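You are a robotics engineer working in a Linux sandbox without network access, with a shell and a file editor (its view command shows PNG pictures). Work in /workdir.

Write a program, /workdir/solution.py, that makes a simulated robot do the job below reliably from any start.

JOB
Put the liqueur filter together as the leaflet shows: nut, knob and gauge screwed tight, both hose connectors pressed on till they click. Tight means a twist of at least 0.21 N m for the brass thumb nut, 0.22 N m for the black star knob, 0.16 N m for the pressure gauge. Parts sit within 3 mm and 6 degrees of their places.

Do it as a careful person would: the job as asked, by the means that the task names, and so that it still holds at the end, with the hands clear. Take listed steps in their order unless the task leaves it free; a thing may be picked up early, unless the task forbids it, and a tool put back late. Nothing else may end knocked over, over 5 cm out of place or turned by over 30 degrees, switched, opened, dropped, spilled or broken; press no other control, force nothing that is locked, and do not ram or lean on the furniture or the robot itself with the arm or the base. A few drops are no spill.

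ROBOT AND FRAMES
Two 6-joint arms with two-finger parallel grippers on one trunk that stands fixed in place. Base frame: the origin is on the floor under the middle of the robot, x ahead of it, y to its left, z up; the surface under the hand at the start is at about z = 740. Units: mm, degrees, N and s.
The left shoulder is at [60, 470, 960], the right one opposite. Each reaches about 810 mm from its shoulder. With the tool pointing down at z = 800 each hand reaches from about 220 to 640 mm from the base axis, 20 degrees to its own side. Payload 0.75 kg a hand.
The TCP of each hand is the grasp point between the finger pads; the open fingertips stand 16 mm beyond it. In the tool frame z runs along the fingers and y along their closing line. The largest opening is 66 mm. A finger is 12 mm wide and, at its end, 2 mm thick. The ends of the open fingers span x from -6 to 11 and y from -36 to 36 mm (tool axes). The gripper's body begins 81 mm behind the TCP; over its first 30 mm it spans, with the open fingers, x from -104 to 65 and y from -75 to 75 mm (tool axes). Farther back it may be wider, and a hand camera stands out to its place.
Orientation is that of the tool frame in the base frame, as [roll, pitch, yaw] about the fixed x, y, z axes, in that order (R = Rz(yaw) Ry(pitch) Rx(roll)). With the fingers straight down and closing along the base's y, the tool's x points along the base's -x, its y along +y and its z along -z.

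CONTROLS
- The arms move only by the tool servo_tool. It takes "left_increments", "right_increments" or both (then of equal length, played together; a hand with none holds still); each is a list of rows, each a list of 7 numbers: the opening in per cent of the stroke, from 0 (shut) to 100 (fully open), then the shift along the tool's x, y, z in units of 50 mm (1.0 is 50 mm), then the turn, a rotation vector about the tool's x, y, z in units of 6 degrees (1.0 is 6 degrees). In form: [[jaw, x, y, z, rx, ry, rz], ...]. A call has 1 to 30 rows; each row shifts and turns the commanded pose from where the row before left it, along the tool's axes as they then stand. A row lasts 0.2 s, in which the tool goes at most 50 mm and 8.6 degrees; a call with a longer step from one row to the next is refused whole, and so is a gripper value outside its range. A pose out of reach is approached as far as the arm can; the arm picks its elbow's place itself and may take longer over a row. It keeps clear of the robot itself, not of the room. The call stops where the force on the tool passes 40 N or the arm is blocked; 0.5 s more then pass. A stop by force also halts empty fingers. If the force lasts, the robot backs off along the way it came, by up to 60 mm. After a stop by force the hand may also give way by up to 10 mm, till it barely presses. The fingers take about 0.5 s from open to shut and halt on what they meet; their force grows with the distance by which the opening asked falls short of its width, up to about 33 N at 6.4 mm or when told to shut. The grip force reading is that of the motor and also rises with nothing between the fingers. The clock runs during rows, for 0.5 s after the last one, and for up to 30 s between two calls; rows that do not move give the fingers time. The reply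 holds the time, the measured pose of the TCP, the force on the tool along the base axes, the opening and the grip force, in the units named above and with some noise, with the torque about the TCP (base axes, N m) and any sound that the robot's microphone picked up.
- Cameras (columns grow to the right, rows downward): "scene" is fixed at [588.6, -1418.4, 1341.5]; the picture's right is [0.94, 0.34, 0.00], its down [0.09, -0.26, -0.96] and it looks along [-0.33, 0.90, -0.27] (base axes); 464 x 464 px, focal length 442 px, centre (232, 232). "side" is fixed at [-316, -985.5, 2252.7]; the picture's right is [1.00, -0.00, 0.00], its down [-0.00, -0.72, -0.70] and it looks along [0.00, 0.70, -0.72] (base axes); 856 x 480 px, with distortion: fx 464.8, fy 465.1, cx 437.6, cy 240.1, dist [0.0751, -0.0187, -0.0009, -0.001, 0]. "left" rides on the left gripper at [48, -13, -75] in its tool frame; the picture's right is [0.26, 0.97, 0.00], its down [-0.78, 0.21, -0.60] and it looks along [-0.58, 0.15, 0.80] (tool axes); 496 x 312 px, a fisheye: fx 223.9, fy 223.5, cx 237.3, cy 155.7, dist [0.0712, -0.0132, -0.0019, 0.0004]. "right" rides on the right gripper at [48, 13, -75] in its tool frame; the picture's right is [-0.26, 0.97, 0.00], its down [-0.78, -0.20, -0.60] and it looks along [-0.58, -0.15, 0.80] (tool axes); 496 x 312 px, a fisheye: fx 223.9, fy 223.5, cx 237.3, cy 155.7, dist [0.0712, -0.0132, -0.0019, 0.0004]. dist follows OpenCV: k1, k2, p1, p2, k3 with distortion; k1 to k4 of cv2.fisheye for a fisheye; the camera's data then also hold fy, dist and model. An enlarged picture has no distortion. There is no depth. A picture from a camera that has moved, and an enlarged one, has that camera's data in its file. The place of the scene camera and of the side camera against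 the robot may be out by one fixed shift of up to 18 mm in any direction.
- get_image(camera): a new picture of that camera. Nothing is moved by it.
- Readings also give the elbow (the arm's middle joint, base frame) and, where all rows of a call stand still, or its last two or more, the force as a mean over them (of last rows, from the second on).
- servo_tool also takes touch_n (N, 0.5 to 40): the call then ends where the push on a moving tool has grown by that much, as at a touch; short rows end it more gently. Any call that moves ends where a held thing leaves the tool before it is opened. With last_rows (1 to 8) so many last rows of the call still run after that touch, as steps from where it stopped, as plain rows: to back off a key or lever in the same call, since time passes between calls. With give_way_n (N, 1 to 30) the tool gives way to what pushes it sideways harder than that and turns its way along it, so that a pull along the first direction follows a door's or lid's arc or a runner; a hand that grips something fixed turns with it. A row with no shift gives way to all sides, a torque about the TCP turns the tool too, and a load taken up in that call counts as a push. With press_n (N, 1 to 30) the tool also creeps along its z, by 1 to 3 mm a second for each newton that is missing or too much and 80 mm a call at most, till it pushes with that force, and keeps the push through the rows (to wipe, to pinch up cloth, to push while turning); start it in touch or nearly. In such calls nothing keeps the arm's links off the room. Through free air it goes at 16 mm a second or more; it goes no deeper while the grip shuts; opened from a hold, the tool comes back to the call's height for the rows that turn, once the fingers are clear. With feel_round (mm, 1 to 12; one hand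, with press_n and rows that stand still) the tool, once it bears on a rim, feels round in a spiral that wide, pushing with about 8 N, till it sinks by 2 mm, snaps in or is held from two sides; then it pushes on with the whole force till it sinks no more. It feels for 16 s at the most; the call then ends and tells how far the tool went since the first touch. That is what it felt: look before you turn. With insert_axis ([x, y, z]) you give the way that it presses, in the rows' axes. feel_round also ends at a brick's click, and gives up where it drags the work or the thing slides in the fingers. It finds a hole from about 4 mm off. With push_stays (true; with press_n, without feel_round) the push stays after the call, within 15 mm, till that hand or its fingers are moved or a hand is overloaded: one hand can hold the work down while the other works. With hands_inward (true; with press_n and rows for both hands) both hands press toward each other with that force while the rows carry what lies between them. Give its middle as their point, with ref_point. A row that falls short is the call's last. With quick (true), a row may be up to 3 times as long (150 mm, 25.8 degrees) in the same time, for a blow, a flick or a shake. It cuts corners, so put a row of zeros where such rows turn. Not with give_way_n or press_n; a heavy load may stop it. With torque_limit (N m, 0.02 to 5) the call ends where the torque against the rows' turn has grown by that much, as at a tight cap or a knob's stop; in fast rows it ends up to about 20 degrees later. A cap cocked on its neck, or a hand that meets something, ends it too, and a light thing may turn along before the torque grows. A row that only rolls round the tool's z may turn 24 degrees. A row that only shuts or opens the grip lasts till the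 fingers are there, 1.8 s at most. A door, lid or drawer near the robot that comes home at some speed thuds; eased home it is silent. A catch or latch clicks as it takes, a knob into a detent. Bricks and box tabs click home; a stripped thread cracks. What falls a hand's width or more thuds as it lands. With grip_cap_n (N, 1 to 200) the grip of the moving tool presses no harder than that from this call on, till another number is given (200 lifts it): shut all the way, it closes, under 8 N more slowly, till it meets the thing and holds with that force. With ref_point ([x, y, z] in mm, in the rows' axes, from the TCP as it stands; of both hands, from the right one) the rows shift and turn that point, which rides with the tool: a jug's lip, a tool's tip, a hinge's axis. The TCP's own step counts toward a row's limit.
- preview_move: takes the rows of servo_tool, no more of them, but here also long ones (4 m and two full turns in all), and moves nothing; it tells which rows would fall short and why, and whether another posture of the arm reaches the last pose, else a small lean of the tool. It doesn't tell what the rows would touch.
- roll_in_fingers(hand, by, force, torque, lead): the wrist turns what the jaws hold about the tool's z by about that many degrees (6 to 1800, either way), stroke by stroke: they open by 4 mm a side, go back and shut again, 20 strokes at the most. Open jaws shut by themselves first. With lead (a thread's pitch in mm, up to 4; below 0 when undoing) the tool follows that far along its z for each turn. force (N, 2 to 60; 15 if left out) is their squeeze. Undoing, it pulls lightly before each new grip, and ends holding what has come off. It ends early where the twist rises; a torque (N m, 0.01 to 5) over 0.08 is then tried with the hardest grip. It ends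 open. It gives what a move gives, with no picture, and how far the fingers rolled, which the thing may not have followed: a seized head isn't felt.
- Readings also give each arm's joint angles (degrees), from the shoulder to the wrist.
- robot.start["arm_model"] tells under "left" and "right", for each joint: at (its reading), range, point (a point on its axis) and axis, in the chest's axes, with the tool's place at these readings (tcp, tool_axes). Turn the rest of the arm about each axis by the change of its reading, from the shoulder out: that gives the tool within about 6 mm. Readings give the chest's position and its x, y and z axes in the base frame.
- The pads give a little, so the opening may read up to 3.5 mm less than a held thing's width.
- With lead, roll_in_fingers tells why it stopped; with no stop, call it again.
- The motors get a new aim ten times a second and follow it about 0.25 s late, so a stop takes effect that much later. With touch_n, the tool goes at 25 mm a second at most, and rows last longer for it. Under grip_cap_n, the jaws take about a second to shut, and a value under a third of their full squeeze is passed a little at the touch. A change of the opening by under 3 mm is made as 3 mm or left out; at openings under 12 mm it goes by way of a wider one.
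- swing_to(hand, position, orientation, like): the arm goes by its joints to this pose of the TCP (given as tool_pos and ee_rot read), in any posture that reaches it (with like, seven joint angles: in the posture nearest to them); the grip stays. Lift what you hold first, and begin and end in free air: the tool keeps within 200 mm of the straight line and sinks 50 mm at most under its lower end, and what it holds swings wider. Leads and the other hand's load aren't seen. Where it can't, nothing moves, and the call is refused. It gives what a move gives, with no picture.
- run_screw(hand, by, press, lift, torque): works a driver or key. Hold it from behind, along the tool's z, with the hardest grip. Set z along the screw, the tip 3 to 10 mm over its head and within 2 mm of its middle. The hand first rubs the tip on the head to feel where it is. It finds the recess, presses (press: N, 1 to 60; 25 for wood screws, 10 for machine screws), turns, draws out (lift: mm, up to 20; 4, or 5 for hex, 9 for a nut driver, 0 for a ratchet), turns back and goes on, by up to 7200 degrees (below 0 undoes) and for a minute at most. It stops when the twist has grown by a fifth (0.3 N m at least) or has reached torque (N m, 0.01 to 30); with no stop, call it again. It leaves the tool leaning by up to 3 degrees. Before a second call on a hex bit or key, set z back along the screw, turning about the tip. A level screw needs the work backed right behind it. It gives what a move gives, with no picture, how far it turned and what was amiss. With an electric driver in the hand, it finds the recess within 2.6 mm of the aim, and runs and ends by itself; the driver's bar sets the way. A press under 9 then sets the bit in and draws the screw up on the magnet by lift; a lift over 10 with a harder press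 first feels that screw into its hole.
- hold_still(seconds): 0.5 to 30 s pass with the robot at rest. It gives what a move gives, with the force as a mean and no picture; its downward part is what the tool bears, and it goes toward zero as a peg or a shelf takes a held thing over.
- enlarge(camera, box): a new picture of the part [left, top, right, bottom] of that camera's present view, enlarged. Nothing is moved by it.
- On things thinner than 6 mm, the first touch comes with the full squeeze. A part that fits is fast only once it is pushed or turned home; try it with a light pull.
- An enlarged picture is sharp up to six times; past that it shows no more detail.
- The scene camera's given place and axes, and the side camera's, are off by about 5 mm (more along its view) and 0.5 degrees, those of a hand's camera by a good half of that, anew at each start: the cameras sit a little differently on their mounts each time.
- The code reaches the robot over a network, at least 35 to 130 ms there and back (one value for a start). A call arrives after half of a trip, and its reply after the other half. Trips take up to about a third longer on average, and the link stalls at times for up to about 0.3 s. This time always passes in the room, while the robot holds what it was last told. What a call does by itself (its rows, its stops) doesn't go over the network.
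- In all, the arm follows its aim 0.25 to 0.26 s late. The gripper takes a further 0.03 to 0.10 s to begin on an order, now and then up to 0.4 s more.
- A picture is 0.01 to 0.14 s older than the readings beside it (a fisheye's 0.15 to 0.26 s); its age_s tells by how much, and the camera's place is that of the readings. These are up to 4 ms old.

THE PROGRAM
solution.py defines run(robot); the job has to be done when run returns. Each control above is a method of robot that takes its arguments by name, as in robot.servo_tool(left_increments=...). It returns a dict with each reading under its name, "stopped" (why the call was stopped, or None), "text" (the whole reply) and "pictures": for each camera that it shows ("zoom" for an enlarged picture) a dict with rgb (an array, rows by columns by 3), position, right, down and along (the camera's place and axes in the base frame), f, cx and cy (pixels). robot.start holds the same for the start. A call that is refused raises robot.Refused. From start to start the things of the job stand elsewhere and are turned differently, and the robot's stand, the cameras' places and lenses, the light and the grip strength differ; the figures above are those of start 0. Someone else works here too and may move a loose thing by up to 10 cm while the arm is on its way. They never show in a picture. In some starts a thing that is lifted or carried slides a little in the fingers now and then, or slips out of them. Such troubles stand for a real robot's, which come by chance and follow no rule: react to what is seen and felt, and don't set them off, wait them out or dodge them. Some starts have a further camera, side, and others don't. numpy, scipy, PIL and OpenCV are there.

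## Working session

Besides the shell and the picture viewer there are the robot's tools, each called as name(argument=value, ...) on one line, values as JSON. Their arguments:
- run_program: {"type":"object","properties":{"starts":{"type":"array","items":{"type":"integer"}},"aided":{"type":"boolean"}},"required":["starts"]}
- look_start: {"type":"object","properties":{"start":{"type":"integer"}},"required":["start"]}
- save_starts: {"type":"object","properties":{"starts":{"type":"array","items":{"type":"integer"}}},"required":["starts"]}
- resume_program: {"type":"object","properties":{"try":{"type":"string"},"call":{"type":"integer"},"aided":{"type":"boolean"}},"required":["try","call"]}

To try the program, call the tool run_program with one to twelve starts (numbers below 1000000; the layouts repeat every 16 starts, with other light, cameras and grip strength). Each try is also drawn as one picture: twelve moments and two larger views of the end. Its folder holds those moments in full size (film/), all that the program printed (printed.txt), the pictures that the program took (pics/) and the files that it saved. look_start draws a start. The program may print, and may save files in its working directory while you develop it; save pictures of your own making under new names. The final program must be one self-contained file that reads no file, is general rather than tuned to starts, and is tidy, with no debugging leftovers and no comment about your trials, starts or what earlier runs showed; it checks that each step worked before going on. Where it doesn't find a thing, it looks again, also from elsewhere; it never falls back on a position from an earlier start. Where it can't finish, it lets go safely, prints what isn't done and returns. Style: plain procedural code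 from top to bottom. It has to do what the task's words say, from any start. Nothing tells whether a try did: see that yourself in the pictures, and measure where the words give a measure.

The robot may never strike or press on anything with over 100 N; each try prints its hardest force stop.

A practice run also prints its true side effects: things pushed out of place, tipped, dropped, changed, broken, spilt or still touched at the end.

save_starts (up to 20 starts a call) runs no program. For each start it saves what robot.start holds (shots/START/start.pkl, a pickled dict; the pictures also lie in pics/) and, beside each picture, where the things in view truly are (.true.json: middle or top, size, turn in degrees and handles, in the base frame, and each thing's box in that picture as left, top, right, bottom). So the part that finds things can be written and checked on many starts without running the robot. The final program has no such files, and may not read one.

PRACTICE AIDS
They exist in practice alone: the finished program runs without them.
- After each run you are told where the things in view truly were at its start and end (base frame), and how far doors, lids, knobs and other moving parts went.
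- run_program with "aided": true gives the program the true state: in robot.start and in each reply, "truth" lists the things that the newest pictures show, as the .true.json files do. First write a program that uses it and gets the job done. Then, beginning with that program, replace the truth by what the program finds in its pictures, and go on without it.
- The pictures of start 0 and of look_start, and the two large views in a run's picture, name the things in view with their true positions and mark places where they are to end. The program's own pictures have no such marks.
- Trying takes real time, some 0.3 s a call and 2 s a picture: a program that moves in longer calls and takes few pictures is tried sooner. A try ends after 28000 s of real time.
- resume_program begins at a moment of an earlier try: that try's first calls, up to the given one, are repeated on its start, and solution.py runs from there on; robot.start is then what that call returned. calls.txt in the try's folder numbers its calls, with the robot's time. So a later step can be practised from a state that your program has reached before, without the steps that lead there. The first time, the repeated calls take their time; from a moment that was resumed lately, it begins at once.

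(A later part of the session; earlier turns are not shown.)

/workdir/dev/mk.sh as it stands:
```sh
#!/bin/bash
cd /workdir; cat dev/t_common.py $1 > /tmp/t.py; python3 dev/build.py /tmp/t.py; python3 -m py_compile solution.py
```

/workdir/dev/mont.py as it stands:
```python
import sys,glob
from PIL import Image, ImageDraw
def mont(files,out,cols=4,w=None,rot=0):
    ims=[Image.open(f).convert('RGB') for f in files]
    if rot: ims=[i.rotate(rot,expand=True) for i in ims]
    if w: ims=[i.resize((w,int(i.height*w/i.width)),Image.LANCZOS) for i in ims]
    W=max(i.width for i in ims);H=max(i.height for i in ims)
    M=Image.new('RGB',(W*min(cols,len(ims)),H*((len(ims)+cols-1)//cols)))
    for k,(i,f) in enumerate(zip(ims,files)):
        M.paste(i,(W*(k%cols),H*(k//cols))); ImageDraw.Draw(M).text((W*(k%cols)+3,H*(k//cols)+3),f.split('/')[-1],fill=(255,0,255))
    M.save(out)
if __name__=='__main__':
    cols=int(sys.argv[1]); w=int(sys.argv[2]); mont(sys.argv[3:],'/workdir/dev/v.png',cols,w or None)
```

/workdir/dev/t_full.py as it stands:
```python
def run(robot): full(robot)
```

resume_program(try="037_start153", call=113, aided=true)

```text
start 153: the program ran to its end; ended at 205 s after 28 calls; force stops 0; side effects: none; picture: runs/038_start153/film.png
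truly, at the start (base frame, mm): filter base middle [418.0, 73.0, 819.0], turned -93.0 degrees; red seal ring middle [346.0, 315.0, 753.0], turned -90.0 degrees; blue spacer disc middle [419.0, 391.0, 754.0], turned 92.0 degrees; brown filter pad middle [432.0, 212.0, 754.0], turned 127.0 degrees; blue spacer disc middle [555.0, 228.0, 753.0], turned -3.0 degrees; yellow filter pad middle [495.0, 336.0, 754.0], turned -5.0 degrees; blue spacer disc middle [428.0, 315.0, 754.0], turned -90.0 degrees; white filter pad middle [392.0, 512.0, 745.0], turned 89.0 degrees; blue spacer disc middle [312.0, 235.0, 754.0], turned 125.0 degrees; clear filter bell middle [481.0, -94.0, 804.0], turned -152.0 degrees; brass thumb nut middle [325.0, -107.0, 755.0], turned 169.0 degrees; black star knob middle [439.0, -349.0, 750.0], turned -161.0 degrees; pressure gauge middle [536.0, -204.0, 765.0], turned -157.0 degrees; red hose connector middle [406.0, -80.0, 753.0], turned 50.0 degrees; blue hose connector middle [324.0, -173.0, 760.0], turned 89.0 degrees; fittings board middle [428.0, -175.0, 749.0], turned -90.0 degrees
truly, at the end (base frame, mm): filter base middle [418.0, 73.0, 819.0], turned -93.0 degrees; red seal ring middle [418.0, 74.0, 770.0], turned -44.0 degrees; blue spacer disc middle [419.0, 391.0, 754.0], turned 92.0 degrees; brown filter pad middle [432.0, 212.0, 754.0], turned 127.0 degrees; blue spacer disc middle [555.0, 228.0, 753.0], turned -3.0 degrees; yellow filter pad middle [495.0, 336.0, 754.0], turned -5.0 degrees; blue spacer disc middle [428.0, 315.0, 754.0], turned -90.0 degrees; white filter pad middle [392.0, 512.0, 745.0], turned 89.0 degrees; blue spacer disc middle [312.0, 235.0, 754.0], turned 125.0 degrees; clear filter bell middle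 [481.0, -94.0, 804.0], turned -152.0 degrees; brass thumb nut middle [325.0, -107.0, 755.0], turned 169.0 degrees; black star knob middle [439.0, -349.0, 750.0], turned -161.0 degrees; pressure gauge middle [536.0, -204.0, 765.0], turned -157.0 degrees; red hose connector middle [406.0, -80.0, 753.0], turned 50.0 degrees; blue hose connector middle [324.0, -173.0, 760.0], turned 89.0 degrees; disc board middle [428.0, 315.0, 744.0], turned -90.0 degrees
```

```bash
cd /workdir; cut -c1-170 runs/038_start153/log.txt
```

```text
  115 169s l travel<look_down_on<sightings_of r7 T[ -6.6  21.6 169.1] F[-4.  4. -1.] Tz-0.05 w16.6  
  116 172s l set_jaw<look_down_on<sightings_of r3 T[ -6.5  22.  167.3] F[ 0. -0.  0.] Tz-0.07 w65.5  
BASE (array([419.7,  75.2, 739.7]), np.float64(-93.1), array([0., 0.])) ([418.0, 73.0, 819.0], -93.0)
PIN red seal ring m0.69 s0.77 (array([1.4, 2. , 3.5]), np.float64(5.5)) err[0.9 1.5 0.5] tilt 5.5/6 true on base [ 0.8  3.  33. ]
  119 176s l travel<park<take_turn r15 T[-415.9 -158.1  265.5] F[2. 0. 1.] Tz-0.02 w65.5  
  120 180s r travel<nudge<seat_ring r22 T[24.3 21.2 84.6] F[-4. -5.  0.] Tz-0.05 w0.0  
  121 183s r glide<nudge<seat_ring r10 T[34.9 37.2 46.6] F[0. 0. 1.] Tz0.02 w0.0  
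  122 184s r settle<nudge<seat_ring r3 T[36.  34.7 41.3] F[ 3.  4. -1.] Tz0.01 w0.0  
  123 185s r settle<nudge<seat_ring r3 T[33.5 37.2 47.5] F[ 1.  1. -1.] Tz-0.01 w0.0  
  124 187s r settle<nudge<seat_ring r3 T[37.5 33.4 40.1] F[ 4.  5. -1.] Tz0.06 w0.0  
  125 188s r steer<settle<nudge r2 T[35.6 32.  40.6] F[-0. -0. -1.] Tz0.04 w0.0  
  126 189s r steer<settle<nudge r2 T[33.8 33.9 41.6] F[ 3.  3. -1.] Tz0.04 w0.0  
  127 189s r weigh<nudge<seat_ring r1 T[34.8 33.  40.3] F[0. 0. 3.] Tz0.07 w0.0  
  128 193s r glide<nudge<seat_ring r16 T[29.3 22.9 40.9] F[-3. -6.  2.] Tz-0.00 w0.0  
  129 194s r weigh<nudge<seat_ring r1 T[25.2 22.9 46.2] F[ 0. -0.  1.] Tz-0.05 w0.0  
  130 196s r glide<nudge<seat_ring r9 T[32.4 29.5 89.2] F[ 0.  1. -2.] Tz0.03 w0.0  
NUDGE [0.61 0.79 0.  ]
TRUE red seal ring [-1.  -0.1 26. ] tilt 0 yaw -44.0 base [418.0, 73.0, 819.0] -93.0
BASE (array([420.5,  73.9, 740.4]), np.float64(-92.5), array([ 0., -0.])) ([418.0, 73.0, 819.0], -93.0)
PIN red seal ring m0.46 s0.72 (array([-0.4, -1.4, -0.5]), np.float64(0.6)) err[ 1.2  0.4 -0.5] tilt 0.6/0 true on base [-1.  -0.1 30. ]
BASE (array([420.5,  73.9, 740.5]), np.float64(-92.5), array([ 0., -0.])) ([418.0, 73.0, 819.0], -93.0)
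PIN red seal ring m0.48 s0.73 (array([-0.4, -1.4, -0.3]), np.float64(0.5)) err[ 1.2  0.3 -0.3] tilt 0.5/0 true on base [-1.  -0.1 30. ]
TRUE red seal ring [-1.  -0.1 26. ] tilt 0 yaw -44.0 base [418.0, 73.0, 819.0] -93.0
DONE 0 red seal ring 196
STATE 1 call 138
  139 199s r set_jaw<free_hands<stand_clear r3 T[28.8 29.5 93.5] F[ 4.  4. -1.] Tz-0.03 w10.1  
  140 201s r glide<leave<free_hands r6 T[ 50.3  25.6 158.5] F[4. 5. 0.] Tz0.01 w10.1  
  141 205s r travel<park<stand_clear r18 T[ 579.5 -106.9  270.1] F[2. 1. 2.] Tz0.00 w10.1  
END 204.8
```

```bash
cd /workdir; dev/mk.sh dev/t_full.py; cp -r dev/src dev/src_039; python3 -m pyflakes dev/lib.py 2>&1 | head
```

```text
python3.13: No module named pyflakes
```

run_program(starts=[163,166,169,175,161,171,164,174,179,182,162,167])

```text
start 163: the program ran to its end; ended at 2109 s after 1474 calls; force stops 0; side effects: none; picture: runs/039_start163/film.png
truly, at the start (base frame, mm): filter base middle [469.0, -63.0, 819.0], turned 11.0 degrees; red seal ring middle [446.0, 215.0, 753.0], turned -90.0 degrees; blue spacer disc middle [534.0, 373.0, 745.0], turned 60.0 degrees; brown filter pad middle [535.0, 97.0, 754.0], turned -1.0 degrees; blue spacer disc middle [631.0, 108.0, 754.0], turned -132.0 degrees; yellow filter pad middle [610.0, 215.0, 754.0], turned -90.0 degrees; blue spacer disc middle [528.0, 215.0, 754.0], turned -90.0 degrees; white filter pad middle [520.0, 295.0, 754.0], turned 33.0 degrees; blue spacer disc middle [449.0, 117.0, 754.0], turned -102.0 degrees; clear filter bell middle [599.0, -240.0, 804.0], turned -89.0 degrees; brass thumb nut middle [498.0, -234.0, 755.0], turned 51.0 degrees; black star knob middle [529.0, -354.0, 759.0], turned -107.0 degrees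; pressure gauge middle [601.0, -320.0, 765.0], turned -89.0 degrees; red hose connector middle [401.0, -289.0, 760.0], turned 53.0 degrees; blue hose connector middle [407.0, -339.0, 760.0], turned -41.0 degrees; disc board middle [528.0, 215.0, 744.0], turned -90.0 degrees
truly, at the end (base frame, mm): filter base middle [468.0, -61.0, 819.0], turned 12.0 degrees; red seal ring middle [469.0, -61.0, 770.0], turned 93.0 degrees; blue spacer disc middle [468.0, -62.0, 837.0], turned -32.0 degrees; brown filter pad middle [467.0, -62.0, 787.0], turned 16.0 degrees; blue spacer disc middle [467.0, -61.0, 777.0], turned -172.0 degrees; yellow filter pad middle [468.0, -62.0, 807.0], turned -158.0 degrees; blue spacer disc middle [467.0, -61.0, 797.0], turned -148.0 degrees; white filter pad middle [468.0, -62.0, 827.0], turned 106.0 degrees; blue spacer disc middle [468.0, -61.0, 817.0], turned 121.0 degrees; clear filter bell middle [467.0, -62.0, 829.0], turned -119.0 degrees; brass thumb nut middle [468.0, -61.0, 848.0], turned 100.0 degrees; black star knob middle [468.0, -61.0, 895.0], turned -65.0 degrees; pressure gauge middle [526.0, -16.0, 782.0], turned 103.0 degrees; red hose connector middle [405.0, -95.0, 796.0], turned 132.0 degrees; blue hose connector middle [406.0, -340.0, 760.0], turned -114.0 degrees; fittings board middle [518.0, -281.0, 749.0], turned -89.0 degrees
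Not done: red hose connector, blue hose connector (it was not found).

start 166: the program ran to its end; ended at 1916 s after 1291 calls; force stops 0; side effects: none; picture: runs/039_start166/film.png
truly, at the start (base frame, mm): filter base middle [399.0, -15.0, 819.0], turned 1.0 degrees; red seal ring middle [349.0, 300.0, 752.0], turned -85.0 degrees; blue spacer disc middle [404.0, 442.0, 745.0], turned 136.0 degrees; brown filter pad middle [488.0, 199.0, 754.0], turned -17.0 degrees; blue spacer disc middle [555.0, 213.0, 754.0], turned -4.0 degrees; yellow filter pad middle [575.0, 284.0, 754.0], turned 132.0 degrees; blue spacer disc middle [494.0, 289.0, 754.0], turned 92.0 degrees; white filter pad middle [509.0, 445.0, 745.0], turned -39.0 degrees; blue spacer disc middle [382.0, 178.0, 754.0], turned -25.0 degrees; clear filter bell middle [293.0, -320.0, 769.0], turned -65.0 degrees; brass thumb nut middle [592.0, -275.0, 755.0], turned 18.0 degrees; black star knob middle [453.0, -281.0, 759.0], turned -67.0 degrees; pressure gauge middle [556.0, -196.0, 765.0], turned -33.0 degrees; red hose connector middle [574.0, -133.0, 753.0], turned 140.0 degrees; blue hose connector middle [500.0, -133.0, 753.0], turned 35.0 degrees; fittings board middle [478.0, -225.0, 749.0], turned -90.0 degrees
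truly, at the end (base frame, mm): filter base middle [398.0, -14.0, 819.0], turned 2.0 degrees; red seal ring middle [398.0, -14.0, 770.0], turned 15.0 degrees; blue spacer disc middle [397.0, -14.0, 837.0], turned 79.0 degrees; brown filter pad middle [398.0, -14.0, 787.0], turned -111.0 degrees; blue spacer disc middle [397.0, -14.0, 797.0], turned -8.0 degrees; yellow filter pad middle [397.0, -14.0, 807.0], turned 78.0 degrees; blue spacer disc middle [397.0, -14.0, 817.0], turned -34.0 degrees; white filter pad middle [397.0, -14.0, 827.0], turned -132.0 degrees; blue spacer disc middle [397.0, -13.0, 777.0], turned -17.0 degrees; clear filter bell middle [398.0, -15.0, 829.0], turned 154.0 degrees; black star knob middle [398.0, -14.0, 895.0], turned -20.0 degrees; pressure gauge middle [462.0, 21.0, 782.0], turned 6.0 degrees; red hose connector middle [333.0, -45.0, 789.0], turned 5.0 degrees; blue hose connector middle [465.0, -39.0, 789.0], turned -104.0 degrees; disc board middle [478.0, 265.0, 744.0], turned -90.0 degrees; fittings board middle [478.0, -225.0, 749.0], turned -90.0 degrees

start 169: the program ran to its end; ended at 1552 s after 965 calls; force stops 0; side effects: none; picture: runs/039_start169/film.png
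truly, at the start (base frame, mm): filter base middle [418.0, 73.0, 819.0], turned -93.0 degrees; red seal ring middle [346.0, 315.0, 753.0], turned -90.0 degrees; blue spacer disc middle [419.0, 391.0, 754.0], turned 92.0 degrees; brown filter pad middle [432.0, 212.0, 754.0], turned 127.0 degrees; blue spacer disc middle [555.0, 228.0, 753.0], turned -3.0 degrees; yellow filter pad middle [495.0, 336.0, 754.0], turned -6.0 degrees; blue spacer disc middle [428.0, 315.0, 754.0], turned -90.0 degrees; white filter pad middle [392.0, 511.0, 745.0], turned 89.0 degrees; blue spacer disc middle [312.0, 235.0, 754.0], turned 124.0 degrees; clear filter bell middle [481.0, -94.0, 804.0], turned -153.0 degrees; brass thumb nut middle [325.0, -107.0, 755.0], turned 169.0 degrees; black star knob middle [439.0, -349.0, 750.0], turned -161.0 degrees; pressure gauge middle [536.0, -204.0, 765.0], turned -157.0 degrees; red hose connector middle [406.0, -80.0, 753.0], turned 50.0 degrees; blue hose connector middle [324.0, -173.0, 760.0], turned 89.0 degrees; fittings board middle [428.0, -175.0, 749.0], turned -90.0 degrees
truly, at the end (base frame, mm): filter base middle [418.0, 73.0, 819.0], turned -93.0 degrees; red seal ring middle [418.0, 73.0, 770.0], turned -54.0 degrees; blue spacer disc middle [419.0, 73.0, 777.0], turned -51.0 degrees; brown filter pad middle [418.0, 73.0, 787.0], turned 141.0 degrees; blue spacer disc middle [419.0, 72.0, 837.0], turned -168.0 degrees; yellow filter pad middle [418.0, 72.0, 807.0], turned -20.0 degrees; blue spacer disc middle [418.0, 73.0, 797.0], turned 110.0 degrees; white filter pad middle [418.0, 73.0, 827.0], turned -42.0 degrees; blue spacer disc middle [418.0, 72.0, 817.0], turned 66.0 degrees; clear filter bell middle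 [418.0, 72.0, 829.0], turned -121.0 degrees; brass thumb nut middle [418.0, 73.0, 848.0], turned 149.0 degrees; black star knob middle [418.0, 73.0, 895.0], turned 169.0 degrees; pressure gauge middle [446.0, 5.0, 782.0], turned -43.0 degrees; red hose connector middle [394.0, 141.0, 789.0], turned 161.0 degrees; blue hose connector middle [386.0, 8.0, 789.0], turned 179.0 degrees; disc board middle [428.0, 315.0, 744.0], turned -90.0 degrees

start 175: the program ran to its end; ended at 1570 s after 913 calls; force stops 0; side effects: none; picture: runs/039_start175/film.png
truly, at the start (base frame, mm): filter base middle [348.0, -27.0, 819.0], turned 177.0 degrees; red seal ring middle [278.0, 222.0, 749.0], turned -96.0 degrees; blue spacer disc middle [411.0, 313.0, 754.0], turned 125.0 degrees; brown filter pad middle [430.0, 154.0, 754.0], turned -11.0 degrees; blue spacer disc middle [540.0, 101.0, 754.0], turned 17.0 degrees; yellow filter pad middle [510.0, 215.0, 754.0], turned -90.0 degrees; blue spacer disc middle [428.0, 215.0, 754.0], turned -90.0 degrees; white filter pad middle [542.0, 276.0, 754.0], turned -3.0 degrees; blue spacer disc middle [346.0, 135.0, 754.0], turned -90.0 degrees; clear filter bell middle [518.0, -191.0, 804.0], turned -71.0 degrees; brass thumb nut middle [381.0, -220.0, 755.0], turned 114.0 degrees; black star knob middle [483.0, -416.0, 750.0], turned -89.0 degrees; pressure gauge middle [313.0, -250.0, 765.0], turned -7.0 degrees; red hose connector middle [329.0, -172.0, 751.0], turned 103.0 degrees; blue hose connector middle [307.0, -305.0, 760.0], turned 19.0 degrees; fittings board middle [428.0, -275.0, 749.0], turned -90.0 degrees
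truly, at the end (base frame, mm): filter base middle [347.0, -27.0, 819.0], turned 177.0 degrees; red seal ring middle [347.0, -28.0, 770.0], turned -41.0 degrees; blue spacer disc middle [348.0, -28.0, 817.0], turned 104.0 degrees; brown filter pad middle [348.0, -27.0, 787.0], turned -55.0 degrees; blue spacer disc middle [348.0, -28.0, 837.0], turned 52.0 degrees; yellow filter pad middle [347.0, -27.0, 807.0], turned -128.0 degrees; blue spacer disc middle [348.0, -28.0, 777.0], turned 66.0 degrees; white filter pad middle [348.0, -28.0, 827.0], turned -42.0 degrees; blue spacer disc middle [348.0, -27.0, 797.0], turned -48.0 degrees; clear filter bell middle [347.0, -27.0, 829.0], turned -71.0 degrees; brass thumb nut middle [347.0, -27.0, 848.0], turned 106.0 degrees; black star knob middle [347.0, -27.0, 895.0], turned 66.0 degrees; pressure gauge middle [280.0, -56.0, 782.0], turned -47.0 degrees; red hose connector middle [414.0, -3.0, 789.0], turned 28.0 degrees; blue hose connector middle [282.0, 4.0, 789.0], turned 44.0 degrees; fittings board middle [428.0, -275.0, 749.0], turned -90.0 degrees

start 161: the program ran to its end; ended at 1712 s after 1107 calls; force stops 0; side effects: none; picture: runs/039_start161/film.png
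truly, at the start (base frame, mm): filter base middle [426.0, -144.0, 819.0], turned 33.0 degrees; red seal ring middle [396.0, 115.0, 753.0], turned -90.0 degrees; blue spacer disc middle [519.0, 185.0, 754.0], turned 167.0 degrees; brown filter pad middle [478.0, 35.0, 754.0], turned -90.0 degrees; blue spacer disc middle [547.0, 10.0, 754.0], turned -62.0 degrees; yellow filter pad middle [538.0, 118.0, 754.0], turned -2.0 degrees; blue spacer disc middle [478.0, 115.0, 754.0], turned -90.0 degrees; white filter pad middle [539.0, 280.0, 745.0], turned -28.0 degrees; blue spacer disc middle [379.0, 0.0, 754.0], turned -57.0 degrees; clear filter bell middle [529.0, -371.0, 804.0], turned -44.0 degrees; brass thumb nut middle [342.0, -356.0, 752.0], turned -83.0 degrees; black star knob middle [430.0, -508.0, 750.0], turned 62.0 degrees; pressure gauge middle [413.0, -265.0, 760.0], turned -179.0 degrees; red hose connector middle [424.0, -388.0, 760.0], turned -38.0 degrees; blue hose connector middle [474.0, -234.0, 751.0], turned -66.0 degrees; disc board middle [478.0, 115.0, 744.0], turned -90.0 degrees
truly, at the end (base frame, mm): filter base middle [426.0, -144.0, 819.0], turned 33.0 degrees; red seal ring middle [425.0, -144.0, 770.0], turned -60.0 degrees; blue spacer disc middle [426.0, -144.0, 817.0], turned -171.0 degrees; brown filter pad middle [425.0, -144.0, 787.0], turned -38.0 degrees; blue spacer disc middle [425.0, -145.0, 797.0], turned -92.0 degrees; yellow filter pad middle [426.0, -144.0, 807.0], turned 47.0 degrees; blue spacer disc middle [427.0, -145.0, 777.0], turned 168.0 degrees; white filter pad middle [426.0, -145.0, 827.0], turned 43.0 degrees; blue spacer disc middle [426.0, -145.0, 837.0], turned -141.0 degrees; clear filter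 bell middle [426.0, -144.0, 829.0], turned -121.0 degrees; brass thumb nut middle [426.0, -144.0, 848.0], turned 99.0 degrees; black star knob middle [426.0, -144.0, 895.0], turned 139.0 degrees; pressure gauge middle [464.0, -82.0, 782.0], turned 27.0 degrees; red hose connector middle [385.0, -204.0, 789.0], turned -32.0 degrees; blue hose connector middle [497.0, -132.0, 789.0], turned -104.0 degrees; fittings board middle [478.0, -375.0, 749.0], turned -90.0 degrees

start 171: the program ran to its end; ended at 1993 s after 1201 calls; force stops 0; side effects: none; picture: runs/039_start171/film.png
truly, at the start (base frame, mm): filter base middle [456.0, -16.0, 819.0], turned 174.0 degrees; red seal ring middle [388.0, 260.0, 753.0], turned 158.0 degrees; blue spacer disc middle [490.0, 388.0, 753.0], turned -140.0 degrees; brown filter pad middle [478.0, 185.0, 754.0], turned -90.0 degrees; blue spacer disc middle [596.0, 176.0, 754.0], turned -35.0 degrees; yellow filter pad middle [560.0, 265.0, 754.0], turned -90.0 degrees; blue spacer disc middle [483.0, 302.0, 754.0], turned -74.0 degrees; white filter pad middle [396.0, 345.0, 754.0], turned -90.0 degrees; blue spacer disc middle [371.0, 170.0, 754.0], turned 126.0 degrees; clear filter bell middle [588.0, -53.0, 769.0], turned 153.0 degrees; brass thumb nut middle [494.0, -171.0, 755.0], turned -81.0 degrees; black star knob middle [452.0, -290.0, 759.0], turned -134.0 degrees; pressure gauge middle [545.0, -281.0, 765.0], turned -135.0 degrees; red hose connector middle [425.0, -160.0, 760.0], turned -135.0 degrees; blue hose connector middle [369.0, -149.0, 760.0], turned -35.0 degrees; disc board middle [478.0, 265.0, 744.0], turned -90.0 degrees
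truly, at the end (base frame, mm): filter base middle [456.0, -15.0, 819.0], turned 173.0 degrees; red seal ring middle [456.0, -15.0, 770.0], turned -48.0 degrees; blue spacer disc middle [456.0, -15.0, 777.0], turned 65.0 degrees; brown filter pad middle [455.0, -15.0, 787.0], turned -67.0 degrees; blue spacer disc middle [456.0, -16.0, 837.0], turned -73.0 degrees; yellow filter pad middle [455.0, -15.0, 807.0], turned -168.0 degrees; blue spacer disc middle [456.0, -15.0, 817.0], turned 58.0 degrees; white filter pad middle [456.0, -15.0, 827.0], turned -53.0 degrees; blue spacer disc middle [455.0, -16.0, 797.0], turned 148.0 degrees; clear filter bell middle [456.0, -15.0, 829.0], turned 62.0 degrees; brass thumb nut middle [456.0, -15.0, 848.0], turned -166.0 degrees; black star knob middle [456.0, -15.0, 895.0], turned -53.0 degrees; pressure gauge middle [386.0, -40.0, 782.0], turned -150.0 degrees; red hose connector middle [524.0, 5.0, 789.0], turned -71.0 degrees; blue hose connector middle [393.0, 21.0, 790.0], turned 159.0 degrees; disc board middle [478.0, 265.0, 744.0], turned -90.0 degrees

start 164: the program ran to its end; ended at 1950 s after 1197 calls; force stops 0; side effects: none; picture: runs/039_start164/film.png
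truly, at the start (base frame, mm): filter base middle [451.0, -35.0, 819.0], turned -100.0 degrees; red seal ring middle [380.0, 208.0, 753.0], turned -91.0 degrees; blue spacer disc middle [525.0, 344.0, 751.0], turned -57.0 degrees; brown filter pad middle [470.0, 112.0, 754.0], turned 151.0 degrees; blue spacer disc middle [608.0, 109.0, 752.0], turned 132.0 degrees; yellow filter pad middle [531.0, 211.0, 754.0], turned -92.0 degrees; blue spacer disc middle [453.0, 211.0, 754.0], turned -15.0 degrees; white filter pad middle [424.0, 391.0, 745.0], turned 72.0 degrees; blue spacer disc middle [372.0, 119.0, 754.0], turned -155.0 degrees; clear filter bell middle [545.0, -86.0, 768.0], turned -27.0 degrees; brass thumb nut middle [369.0, -218.0, 755.0], turned 179.0 degrees; black star knob middle [402.0, -370.0, 755.0], turned 62.0 degrees; pressure gauge middle [592.0, -343.0, 765.0], turned 2.0 degrees; red hose connector middle [455.0, -285.0, 760.0], turned -23.0 degrees; blue hose connector middle [403.0, -266.0, 760.0], turned 94.0 degrees; disc board middle [478.0, 215.0, 744.0], turned -90.0 degrees
truly, at the end (base frame, mm): filter base middle [450.0, -36.0, 819.0], turned -100.0 degrees; red seal ring middle [451.0, -36.0, 770.0], turned -28.0 degrees; blue spacer disc middle [450.0, -35.0, 797.0], turned -130.0 degrees; brown filter pad middle [451.0, -36.0, 787.0], turned 126.0 degrees; blue spacer disc middle [450.0, -35.0, 777.0], turned 137.0 degrees; yellow filter pad middle [450.0, -35.0, 807.0], turned -92.0 degrees; blue spacer disc middle [451.0, -36.0, 817.0], turned 7.0 degrees; white filter pad middle [450.0, -35.0, 827.0], turned 165.0 degrees; blue spacer disc middle [451.0, -36.0, 837.0], turned 169.0 degrees; clear filter bell middle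 [450.0, -35.0, 829.0], turned 179.0 degrees; brass thumb nut middle [450.0, -36.0, 848.0], turned -113.0 degrees; black star knob middle [450.0, -36.0, 895.0], turned -114.0 degrees; pressure gauge middle [470.0, -106.0, 782.0], turned 84.0 degrees; red hose connector middle [434.0, 35.0, 789.0], turned -151.0 degrees; blue hose connector middle [411.0, -96.0, 789.0], turned 128.0 degrees; fittings board middle [478.0, -275.0, 749.0], turned -90.0 degrees

start 174: the program ran to its end; ended at 1701 s after 1067 calls; force stops 0; side effects: none; picture: runs/039_start174/film.png
truly, at the start (base frame, mm): filter base middle [419.0, 33.0, 819.0], turned 167.0 degrees; red seal ring middle [396.0, 265.0, 753.0], turned -90.0 degrees; blue spacer disc middle [404.0, 342.0, 754.0], turned 130.0 degrees; brown filter pad middle [459.0, 160.0, 754.0], turned -90.0 degrees; blue spacer disc middle [587.0, 174.0, 754.0], turned 59.0 degrees; yellow filter pad middle [319.0, 380.0, 745.0], turned -180.0 degrees; blue spacer disc middle [496.0, 301.0, 754.0], turned 150.0 degrees; white filter pad middle [583.0, 441.0, 745.0], turned 38.0 degrees; blue spacer disc middle [375.0, 160.0, 754.0], turned -8.0 degrees; clear filter bell middle [624.0, -88.0, 768.0], turned 150.0 degrees; brass thumb nut middle [368.0, -229.0, 755.0], turned 92.0 degrees; black star knob middle [453.0, -292.0, 759.0], turned 135.0 degrees; pressure gauge middle [509.0, -178.0, 765.0], turned 13.0 degrees; red hose connector middle [422.0, -142.0, 760.0], turned 25.0 degrees; blue hose connector middle [374.0, -328.0, 750.0], turned -75.0 degrees; fittings board middle [478.0, -225.0, 749.0], turned -90.0 degrees
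truly, at the end (base frame, mm): filter base middle [419.0, 34.0, 819.0], turned 167.0 degrees; red seal ring middle [419.0, 33.0, 770.0], turned -44.0 degrees; blue spacer disc middle [419.0, 33.0, 837.0], turned 152.0 degrees; brown filter pad middle [419.0, 33.0, 787.0], turned -162.0 degrees; blue spacer disc middle [418.0, 33.0, 777.0], turned 25.0 degrees; yellow filter pad middle [419.0, 33.0, 807.0], turned -7.0 degrees; blue spacer disc middle [418.0, 33.0, 797.0], turned 72.0 degrees; white filter pad middle [420.0, 34.0, 827.0], turned -131.0 degrees; blue spacer disc middle [419.0, 34.0, 817.0], turned 147.0 degrees; clear filter bell middle [419.0, 34.0, 829.0], turned 155.0 degrees; brass thumb nut middle [419.0, 34.0, 848.0], turned 140.0 degrees; black star knob middle [419.0, 34.0, 895.0], turned -132.0 degrees; pressure gauge middle [347.0, 18.0, 782.0], turned 40.0 degrees; red hose connector middle [489.0, 46.0, 789.0], turned -70.0 degrees; blue hose connector middle [361.0, 76.0, 789.0], turned -110.0 degrees; disc board middle [481.0, 262.0, 744.0], turned -89.0 degrees

start 179: the program ran to its end; ended at 1999 s after 1340 calls; force stops 0; side effects: none; picture: runs/039_start179/film.png
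truly, at the start (base frame, mm): filter base middle [469.0, -63.0, 819.0], turned 11.0 degrees; red seal ring middle [446.0, 215.0, 753.0], turned -90.0 degrees; blue spacer disc middle [534.0, 373.0, 745.0], turned 60.0 degrees; brown filter pad middle [535.0, 97.0, 754.0], turned -1.0 degrees; blue spacer disc middle [631.0, 108.0, 754.0], turned -132.0 degrees; yellow filter pad middle [610.0, 215.0, 754.0], turned -90.0 degrees; blue spacer disc middle [528.0, 215.0, 754.0], turned -90.0 degrees; white filter pad middle [520.0, 295.0, 754.0], turned 33.0 degrees; blue spacer disc middle [449.0, 117.0, 754.0], turned -102.0 degrees; clear filter bell middle [599.0, -240.0, 804.0], turned -89.0 degrees; brass thumb nut middle [498.0, -234.0, 755.0], turned 51.0 degrees; black star knob middle [529.0, -354.0, 759.0], turned -107.0 degrees; pressure gauge middle [601.0, -320.0, 765.0], turned -89.0 degrees; red hose connector middle [401.0, -289.0, 760.0], turned 53.0 degrees; blue hose connector middle [407.0, -339.0, 760.0], turned -41.0 degrees; fittings board middle [518.0, -282.0, 749.0], turned -89.0 degrees
truly, at the end (base frame, mm): filter base middle [466.0, -59.0, 819.0], turned 14.0 degrees; red seal ring middle [466.0, -60.0, 770.0], turned 108.0 degrees; blue spacer disc middle [466.0, -59.0, 817.0], turned -120.0 degrees; brown filter pad middle [466.0, -60.0, 787.0], turned 18.0 degrees; blue spacer disc middle [466.0, -60.0, 777.0], turned -174.0 degrees; yellow filter pad middle [467.0, -59.0, 807.0], turned -102.0 degrees; blue spacer disc middle [466.0, -60.0, 797.0], turned -68.0 degrees; white filter pad middle [467.0, -59.0, 827.0], turned 103.0 degrees; blue spacer disc middle [466.0, -59.0, 837.0], turned 128.0 degrees; clear filter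 bell middle [466.0, -60.0, 829.0], turned -118.0 degrees; brass thumb nut middle [466.0, -59.0, 848.0], turned 33.0 degrees; black star knob middle [466.0, -59.0, 895.0], turned -41.0 degrees; pressure gauge middle [522.0, -12.0, 782.0], turned -167.0 degrees; red hose connector middle [409.0, -103.0, 789.0], turned 139.0 degrees; blue hose connector middle [537.0, -71.0, 789.0], turned -71.0 degrees; fittings board middle [516.0, -282.0, 749.0], turned -89.0 degrees

start 182: the program ran to its end; ended at 1554 s after 1022 calls; force stops 0; side effects: none; picture: runs/039_start182/film.png
truly, at the start (base frame, mm): filter base middle [399.0, -15.0, 819.0], turned 1.0 degrees; red seal ring middle [349.0, 300.0, 752.0], turned -85.0 degrees; blue spacer disc middle [404.0, 442.0, 745.0], turned 136.0 degrees; brown filter pad middle [488.0, 199.0, 754.0], turned -17.0 degrees; blue spacer disc middle [555.0, 213.0, 754.0], turned -4.0 degrees; yellow filter pad middle [575.0, 284.0, 754.0], turned 132.0 degrees; blue spacer disc middle [494.0, 289.0, 754.0], turned 92.0 degrees; white filter pad middle [509.0, 445.0, 745.0], turned -39.0 degrees; blue spacer disc middle [382.0, 178.0, 754.0], turned -25.0 degrees; clear filter bell middle [293.0, -320.0, 769.0], turned -65.0 degrees; brass thumb nut middle [592.0, -275.0, 755.0], turned 18.0 degrees; black star knob middle [453.0, -281.0, 759.0], turned -67.0 degrees; pressure gauge middle [556.0, -196.0, 765.0], turned -33.0 degrees; red hose connector middle [574.0, -133.0, 753.0], turned 140.0 degrees; blue hose connector middle [500.0, -133.0, 753.0], turned 35.0 degrees; disc board middle [478.0, 265.0, 744.0], turned -90.0 degrees
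truly, at the end (base frame, mm): filter base middle [398.0, -13.0, 819.0], turned 3.0 degrees; red seal ring middle [397.0, -13.0, 770.0], turned 78.0 degrees; blue spacer disc middle [397.0, -13.0, 837.0], turned 5.0 degrees; brown filter pad middle [398.0, -13.0, 787.0], turned 1.0 degrees; blue spacer disc middle [398.0, -13.0, 797.0], turned -106.0 degrees; yellow filter pad middle [398.0, -12.0, 807.0], turned 42.0 degrees; blue spacer disc middle [397.0, -12.0, 817.0], turned -114.0 degrees; white filter pad middle [397.0, -12.0, 827.0], turned -114.0 degrees; blue spacer disc middle [397.0, -13.0, 777.0], turned -35.0 degrees; clear filter bell middle [398.0, -13.0, 829.0], turned 155.0 degrees; brass thumb nut middle [398.0, -13.0, 848.0], turned 30.0 degrees; black star knob middle [398.0, -13.0, 895.0], turned -147.0 degrees; pressure gauge middle [462.0, 22.0, 782.0], turned 143.0 degrees; red hose connector middle [333.0, -44.0, 789.0], turned -145.0 degrees; blue hose connector middle [464.0, -38.0, 789.0], turned -103.0 degrees; disc board middle [478.0, 265.0, 744.0], turned -90.0 degrees

start 162: the program ran to its end; ended at 1464 s after 1001 calls; force stops 0; side effects: none; picture: runs/039_start162/film.png
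truly, at the start (base frame, mm): filter base middle [404.0, 88.0, 819.0], turned -77.0 degrees; red seal ring middle [396.0, 365.0, 753.0], turned -90.0 degrees; blue spacer disc middle [512.0, 540.0, 745.0], turned -38.0 degrees; brown filter pad middle [485.0, 241.0, 753.0], turned 53.0 degrees; blue spacer disc middle [562.0, 266.0, 754.0], turned -90.0 degrees; yellow filter pad middle [569.0, 362.0, 754.0], turned -45.0 degrees; blue spacer disc middle [478.0, 365.0, 754.0], turned -90.0 degrees; white filter pad middle [419.0, 512.0, 745.0], turned 92.0 degrees; blue spacer disc middle [346.0, 240.0, 751.0], turned -121.0 degrees; clear filter bell middle [560.0, -94.0, 804.0], turned -91.0 degrees; brass thumb nut middle [343.0, -61.0, 752.0], turned -144.0 degrees; black star knob middle [487.0, -199.0, 759.0], turned 31.0 degrees; pressure gauge middle [431.0, -117.0, 765.0], turned -18.0 degrees; red hose connector middle [470.0, -64.0, 760.0], turned -80.0 degrees; blue hose connector middle [380.0, -121.0, 760.0], turned 175.0 degrees; disc board middle [478.0, 365.0, 744.0], turned -90.0 degrees
truly, at the end (base frame, mm): filter base middle [404.0, 87.0, 819.0], turned -77.0 degrees; red seal ring middle [404.0, 88.0, 770.0], turned -92.0 degrees; blue spacer disc middle [405.0, 87.0, 817.0], turned -100.0 degrees; brown filter pad middle [404.0, 88.0, 787.0], turned 24.0 degrees; blue spacer disc middle [404.0, 87.0, 797.0], turned 167.0 degrees; yellow filter pad middle [404.0, 87.0, 807.0], turned -113.0 degrees; blue spacer disc middle [404.0, 87.0, 777.0], turned -32.0 degrees; white filter pad middle [405.0, 87.0, 827.0], turned -10.0 degrees; blue spacer disc middle [405.0, 87.0, 837.0], turned 165.0 degrees; clear filter bell middle [404.0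, 88.0, 829.0], turned -44.0 degrees; brass thumb nut middle [404.0, 87.0, 848.0], turned -147.0 degrees; black star knob middle [404.0, 87.0, 895.0], turned 100.0 degrees; pressure gauge middle [450.0, 30.0, 782.0], turned 61.0 degrees; red hose connector middle [363.0, 146.0, 789.0], turned -153.0 degrees; blue hose connector middle [391.0, 17.0, 789.0], turned 168.0 degrees; disc board middle [478.0, 365.0, 744.0], turned -90.0 degrees

start 167: the program ran to its end; ended at 1505 s after 949 calls; force stops 0; side effects: none; picture: runs/039_start167/film.png
truly, at the start (base frame, mm): filter base middle [374.0, 16.0, 819.0], turned 63.0 degrees; red seal ring middle [368.0, 318.0, 753.0], turned 92.0 degrees; blue spacer disc middle [450.0, 445.0, 745.0], turned 85.0 degrees; brown filter pad middle [492.0, 241.0, 754.0], turned -63.0 degrees; yellow filter pad middle [562.0, 291.0, 754.0], turned -75.0 degrees; blue spacer disc middle [343.0, 415.0, 745.0], turned -116.0 degrees; white filter pad middle [566.0, 374.0, 754.0], turned -107.0 degrees; blue spacer disc middle [401.0, 226.0, 754.0], turned -73.0 degrees; clear filter bell middle [575.0, -187.0, 804.0], turned -84.0 degrees; brass thumb nut middle [348.0, -299.0, 753.0], turned 105.0 degrees; black star knob middle [451.0, -354.0, 750.0], turned 154.0 degrees; pressure gauge middle [490.0, -259.0, 765.0], turned 110.0 degrees; red hose connector middle [386.0, -159.0, 760.0], turned -66.0 degrees; blue hose connector middle [432.0, -134.0, 753.0], turned -178.0 degrees; disc board middle [478.0, 265.0, 744.0], turned -90.0 degrees; fittings board middle [478.0, -225.0, 749.0], turned -90.0 degrees
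truly, at the end (base frame, mm): filter base middle [374.0, 17.0, 819.0], turned 63.0 degrees; red seal ring middle [373.0, 17.0, 770.0], turned 81.0 degrees; blue spacer disc middle [374.0, 16.0, 817.0], turned 63.0 degrees; brown filter pad middle [375.0, 17.0, 787.0], turned -144.0 degrees; yellow filter pad middle [375.0, 16.0, 807.0], turned 132.0 degrees; blue spacer disc middle [374.0, 16.0, 797.0], turned 178.0 degrees; white filter pad middle [374.0, 17.0, 827.0], turned 116.0 degrees; blue spacer disc middle [375.0, 17.0, 777.0], turned -117.0 degrees; clear filter bell middle [374.0, 18.0, 829.0], turned -69.0 degrees; brass thumb nut middle [374.0, 17.0, 848.0], turned -80.0 degrees; black star knob middle [374.0, 17.0, 895.0], turned -140.0 degrees; pressure gauge middle [376.0, 90.0, 782.0], turned -175.0 degrees; red hose connector middle [369.0, -55.0, 789.0], turned -29.0 degrees; blue hose connector middle [429.0, 63.0, 789.0], turned 59.0 degrees; disc board middle [478.0, 265.0, 744.0], turned -90.0 degrees; fittings board middle [478.0, -225.0, 749.0], turned -90.0 degrees
```

```bash
cd /workdir; for r in runs/039_*; do echo == $r; grep -E "TROUBLE|SLIP|PUT False|GONE|FOUND|NUDGE|BASE None|HAND False" $r/log.txt | cut -c1-130; done
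```

```text
== runs/039_start161
== runs/039_start162
LOOK black star knob m0.04 s0.17 GONE
FOUND black star knob [ 517. -155.  760.] [-0. -0.  1.]
== runs/039_start163
PUT False 106.2 drop 8
LOOK pressure gauge m0.14 s0.31 GONE
FOUND pressure gauge [ 334. -126.  758.] [0.4  0.78 0.48]
TROUBLE it isn't on its pin reach_round<press_home<fit_in
TROUBLE it was not found find_again<take<deliver
TROUBLE it was not found find_again<take<deliver
TROUBLE it was not found find_again<take<deliver
TROUBLE it was not found find_again<take<deliver
TROUBLE it isn't on its pin reach_round<press_home<fit_in
TROUBLE it was not found find_again<take<deliver
TROUBLE it was not found find_again<take<deliver
== runs/039_start164
HAND False m0.09 s0.77 G[ 3.7  0.  11.1] ax[-0.65  0.   -0.76] 
TROUBLE it slipped out of the fingers send<travel<hover
SLIP stopped in row 17 (left hand): the held thing left the tool; the commanded pose is now the measured one 0.0 None [424.  69. 9
FOUND blue spacer disc [447.  84. 751.] [-0.04 -0.27  0.96]
TROUBLE it slipped out of the fingers send<travel<hover
SLIP stopped in row 6 (right hand): the held thing left the tool; the commanded pose is now the measured one 0.0 thud [ 410. -125.
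FOUND brass thumb nut [ 387. -151.  747.] [ 0. -0.  1.]
== runs/039_start166
TROUBLE the fingers don't get round it centre<reach_round<press_home
TROUBLE it was not found find_again<take<deliver
TROUBLE it was not found find_again<take<deliver
TROUBLE it did not click press_home<fit_in
TROUBLE it was not found find_again<take<deliver
TROUBLE it did not click press_home<fit_in
== runs/039_start167
HAND False m0.00 s0.00 G[ 3.2 -0.5 17. ] ax[-0.01 -0.   -1.  ] 
== runs/039_start169
LOOK black star knob m0.00 s0.00 GONE
FOUND black star knob [ 493. -302.  751.] [-0.  0.  1.]
== runs/039_start171
PUT False 106.9 drop 14
HAND False m0.08 s0.71 G[ 2.  -0.2 13.3] ax[-0.25  0.   -0.97] 
PUT False 149.9 drop 3
== runs/039_start174
HAND False m0.00 s0.00 G[ 1.5 -0.1 14.9] ax[ 0.08  0.01 -1.  ] 
== runs/039_start175
HAND False m0.07 s0.84 G[ 2.4 -0.1 -1.4] ax[ 0.09 -0.   -1.  ] 
== runs/039_start179
PUT False 106.0 drop 14
== runs/039_start182
TROUBLE it slipped out of the fingers send<travel<hover
SLIP stopped in row 17 (left hand): the held thing left the tool; the commanded pose is now the measured one 0.0 thud [428.  38. 9
FOUND white filter pad [455.  66. 745.] [-0.  0.  1.]
```

```bash
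cd /workdir; awk '/DONE 11/{f=1} f' runs/039_start163/log.txt | head -90 | cut -c1-190
```

```text
DONE 11 pressure gauge 1721
STATE 12 call 1131
PLAN red hose connector right lean 50.0 z11.0 open 42 cost 7.3 stop None
  1132 1726s l travel<park<take_turn r16 T[-62.7 583.3 269.8] F[2. 0. 2.] Tz0.03 w49.2  
  1133 1729s r travel<close_in<take r16 T[ -96.2 -173.4   77.4] F[-3. -3.  0.] Tz0.03 w41.9  
LOOK red hose connector m0.59 s0.79 moved[ 3.1 -2.4 -0.7] 
  1135 1732s r glide<close_in<take r6 T[-103.3 -200.    42.2] F[1. 1. 1.] Tz-0.08 w41.9  
LOOK red hose connector m0.62 s0.84 moved[-0.  -0.2  0.3] 
  1137 1734s r glide<close_in<take r7 T[-113.4 -214.    25.8] F[ 3.  3. -2.] Tz-0.02 w41.9  
  1138 1736s r settle<close_in<take r3 T[-110.4 -213.3   28.1] F[-1. -1. -1.] Tz-0.01 w41.9  
  1139 1736s r steer<settle<close_in r2 T[-110.8 -213.5   28.4] F[ 0. -0. -2.] Tz0.04 w41.9  
  1140 1738s r set_jaw<take<deliver r4 T[-110.6 -213.5   29.3] F[-1. -1. -0.] Tz0.08 w20.8  
  1141 1740s r glide<take<deliver r5 P[-120.1 -231.8   30.6] F[ 3.  2. -2.] Tz0.01 w20.8  
  1142 1741s r glide<rise<lift_clear r6 P[-121.  -231.    73.1] F[ 1.  1. -2.] Tz0.10 w20.8  
HAND True m0.30 s0.79 G[-7.9  0.2  6.3] ax[-0.77  0.   -0.64] 
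  1145 1748s r travel<hover<set_on r30 P[-65.3 -29.6  57.1] F[-2. -5.  1.] Tz-0.02 w20.8  
BASE (array([472.2, -55. , 741. ]), np.float64(12.8), array([0., 0.])) []
  1147 1750s r travel<hover<set_on r3 P[-65.5 -29.3  57.8] F[-2. -5.  0.] Tz-0.01 w20.8  
HAND True m0.30 s0.85 G[-8.1  0.1  6.6] ax[-0.77  0.   -0.64] 
  1149 1751s r glide<line_up<thread_on r4 P[-65.9 -27.9  49. ] F[-2. -5.  1.] Tz-0.03 w20.8  
  1150 1753s r creep<line_up<thread_on r5 P[-65.7 -27.7  43.6] F[-2. -4.  2.] Tz-0.03 w20.8  
  1151 1754s r creep<line_up<thread_on r3 P[-65.6 -27.8  41.4] F[-2. -4.  1.] Tz-0.05 w20.8  
  1152 1756s r creep<thread_on<put_on r12 P[-65.4 -27.5  37.2] F[-0.  1.  2.] Tz-0.02 w20.8 row 9 (right hand): the force on the tool changed by as much as was asked; the commanded p 
  1153 1758s r creep<thread_on<put_on r6 P[-65.3 -27.6  37.2] F[-3. -6.  5.] Tz-0.08 w20.8  
  1154 1768s r feel_for_hole<thread_on<put_on r3 P[-67.  -26.   31.5] F[-4. -5.  9.] Tz-0.03 w20.8 row 3 (right hand): it sank and bears again, or is held from two sides; the commanded pose 
PUT True 30.4 drop 0
  1155 1769s r set_jaw<let_go<set_on r3 T[-70.6 -15.8  51.7] F[ 1.  1. -0.] Tz0.01 w31.7  
  1156 1770s r glide<rise<let_go r4 T[-71.7 -16.8  86.3] F[ 2.  3. -1.] Tz0.06 w31.7  
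STATE on12 call 1156
  1157 1774s r travel<reach_round<press_home r16 T[-78.5 -27.8 139.1] F[ 3.  3. -1.] Tz-0.00 w25.7  
BASE (array([471.5, -57. , 741.4]), np.float64(12.6), array([0., 0.])) []
  1159 1776s r glide<reach_round<press_home r6 T[-71.2 -27.3  97.6] F[-0.  0.  1.] Tz0.03 w25.7  
PIN red hose connector m0.07 s0.18 None 
TROUBLE it isn't on its pin reach_round<press_home<fit_in
  1161 1778s r glide<leave<free_hands r7 T[-81.4 -29.7 160.1] F[ 0.  1. -2.] Tz0.02 w25.7  
  1162 1781s r travel<look_down_on<find_base r10 T[-48.6 -33.4 317.4] F[-2. -2. -2.] Tz-0.02 w25.7  
  1163 1782s r set_jaw<look_down_on<find_base r3 T[-48.5 -33.6 317.3] F[-1. -1. -1.] Tz-0.05 w65.7  
  1165 1785s r travel<look_down_on<sightings_of r6 T[-70.2 -60.5 189.3] F[ 4.  3. -0.] Tz-0.03 w65.7  
BASE (array([472.3, -56.3, 739.2]), np.float64(12.8), array([-0.,  0.])) []
PIN red hose connector m0.12 s0.29 None 
  1168 1787s r travel<look_down_on<sightings_of r5 T[-71.8  18.3 195.9] F[-4. -4. -1.] Tz-0.05 w65.7  
BASE (array([472.6, -56.5, 739.3]), np.float64(12.8), array([-0., -0.])) []
PIN red hose connector m0.05 s0.15 None 
  1171 1790s r travel<look_down_on<sightings_of r8 T[-94.7 -94.3 182.4] F[ 3.  2. -1.] Tz0.00 w65.7  
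BASE (array([473. , -56.1, 740.8]), np.float64(12.5), array([-0.01,  0.  ])) []
PIN red hose connector m0.08 s0.20 None 
  1174 1792s r travel<look_down_on<look_round r7 T[-90.  -61.3 258.8] F[-3. -3. -1.] Tz0.06 w65.7  
  1176 1795s r travel<park<take_turn r11 T[-275.8 -395.   273.4] F[ 2. -0.  1.] Tz0.03 w65.7  
  1177 1799s l travel<look_down_on<look_round r18 T[-119.2   82.7  269.5] F[-2.  3. -1.] Tz0.08 w49.2  
  1178 1801s l set_jaw<look_down_on<look_round r3 T[-119.7   82.2  269.3] F[-2.  3. -1.] Tz-0.01 w66.0  
  1180 1804s l travel<park<take_turn r16 T[-60.  580.8 272.8] F[ 2. -0.  0.] Tz-0.03 w66.0  
  1181 1808s r travel<overlook<find_again r13 T[-186.3  -21.4  230.2] F[-2. -2. -1.] Tz-0.04 w65.7  
  1184 1810s r travel<overlook<find_again r7 T[-19.  -74.1 233. ] F[-4. -3. -1.] Tz0.04 w65.7  
  1187 1812s r travel<overlook<find_again r6 T[-120.6 -169.5  240.2] F[3. 2. 0.] Tz0.06 w65.7  
  1190 1814s r travel<overlook<find_again r6 T[ -69.  -306.7  228.8] F[-3. -1. -1.] Tz-0.01 w65.7  
  1193 1816s r travel<overlook<find_again r7 T[-234.9 -268.1  243.3] F[2. 0. 0.] Tz-0.02 w65.7  
  1196 1817s r travel<park<take_turn r4 T[-278.1 -394.8  266.5] F[ 1. -0. -2.] Tz0.02 w65.7  
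  1197 1821s l travel<overlook<find_again r14 T[-131.4  207.2  229. ] F[-1.  3. -1.] Tz0.05 w66.0  
  1200 1823s l travel<overlook<find_again r7 T[ 36.4 181.7 233.5] F[-3.  3. -1.] Tz-0.07 w66.0  
  1203 1825s l travel<overlook<find_again r6 T[-16.8 316.7 240. ] F[ 2. -2.  0.] Tz-0.03 w66.0  
  1206 1826s l travel<overlook<find_again r6 T[ 94.  416.9 228.4] F[-3.  1. -1.] Tz0.01 w66.0  
  1209 1829s l travel<overlook<find_again r7 T[-73.7 455.3 240.2] F[ 2. -0.  0.] Tz0.02 w66.0  
TROUBLE it was not found find_again<take<deliver
  1212 1831s l glide<leave<free_hands r7 T[-83.9 458.2 305.2] F[ 0.  0. -1.] Tz-0.01 w66.0  
  1213 1833s l travel<park<take_turn r4 T[-58.4 580.8 268.7] F[ 2. -1.  1.] Tz-0.02 w66.0  
  1214 1836s r travel<look_down_on<find_base r15 T[-50.7 -26.  315.6] F[-5. -3. -2.] Tz0.00 w65.7  
  1216 1838s r travel<look_down_on<sightings_of r6 T[-70.8 -61.3 182.5] F[ 3.  3. -0.] Tz-0.03 w65.7  
BASE (array([472.3, -56.5, 739.2]), np.float64(12.7), array([-0.,  0.])) []
PIN red hose connector m0.12 s0.28 None 
  1219 1841s r travel<look_down_on<sightings_of r5 T[-73.  18. 197.] F[-4. -4. -1.] Tz-0.05 w65.7  
BASE (array([472.4, -56.2, 739.4]), np.float64(12.8), array([-0., -0.])) []
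PIN red hose connector m0.05 s0.18 None 
  1222 1844s r travel<look_down_on<sightings_of r8 T[-92.  -94.7 183.7] F[ 3.  2. -0.] Tz0.03 w65.7  
BASE (array([472.8, -56.6, 739.8]), np.float64(12.5), array([-0.01,  0.  ])) []
PIN red hose connector m0.07 s0.22 None 
  1225 1846s r travel<look_down_on<look_round r7 T[-91.1 -60.8 257.9] F[-3. -3. -2.] Tz0.04 w65.7  
  1227 1849s r travel<park<take_turn r11 T[-274.2 -394.6  274.6] F[2. 0. 1.] Tz0.02 w65.7  
  1228 1853s l travel<look_down_on<look_round r17 T[-115.7   84.6  269. ] F[-2.  3. -1.] Tz0.05 w66.0  
  1230 1857s l travel<park<take_turn r16 T[-60.8 581.4 271.8] F[ 2. -0.  1.] Tz-0.03 w66.0  
  1231 1860s r travel<overlook<find_again r14 T[-185.   -19.2  230.3] F[-1. -3. -1.] Tz-0.06 w65.7  
  1234 1862s r travel<overlook<find_again r7 T[-19.3 -72.4 234. ] F[-4. -3. -1.] Tz0.02 w65.7  
  1237 1864s r travel<overlook<find_again r6 T[-121.7 -170.1  239.4] F[2. 2. 0.] Tz0.03 w65.7  
  1240 1866s r travel<overlook<find_again r6 T[ -68.7 -305.9  229.2] F[-3. -1. -1.] Tz0.03 w65.7  
  1243 1868s r travel<overlook<find_again r7 T[-234.3 -269.4  241.9] F[2. 1. 1.] Tz-0.02 w65.7  
  1246 1870s r travel<park<take_turn r4 T[-277.5 -392.5  266.1] F[ 0. -1. -2.] Tz0.03 w65.7  
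  1247 1873s l travel<overlook<find_again r14 T[-130.3  207.2  228.6] F[-2.  3. -0.] Tz0.06 w66.0  
  1250 1875s l travel<overlook<find_again r7 T[ 34.8 182.3 233.4] F[-3.  3. -1.] Tz-0.03 w66.0  
  1253 1877s l travel<overlook<find_again r6 T[-15.5 316.  241.1] F[ 2. -2.  0.] Tz-0.03 w66.0  
  1256 1879s l travel<overlook<find_again r6 T[ 94.1 416.7 229.1] F[-3.  1. -1.] Tz-0.02 w66.0  
  1259 1881s l travel<overlook<find_again r7 T[-74.8 456.3 240.8] F[ 2. -0.  1.] Tz0.05 w66.0  
```

```bash
cd /workdir; r=runs/039_start163; python3 dev/mont.py 3 496 $r/o1146_base.jpg $r/o1148_hand.jpg $r/o1160_pin.jpg $r/o1167_pin.jpg $r/o1170_pin.jpg $r/o1173_pin.jpg
```

```text
(no output)
```

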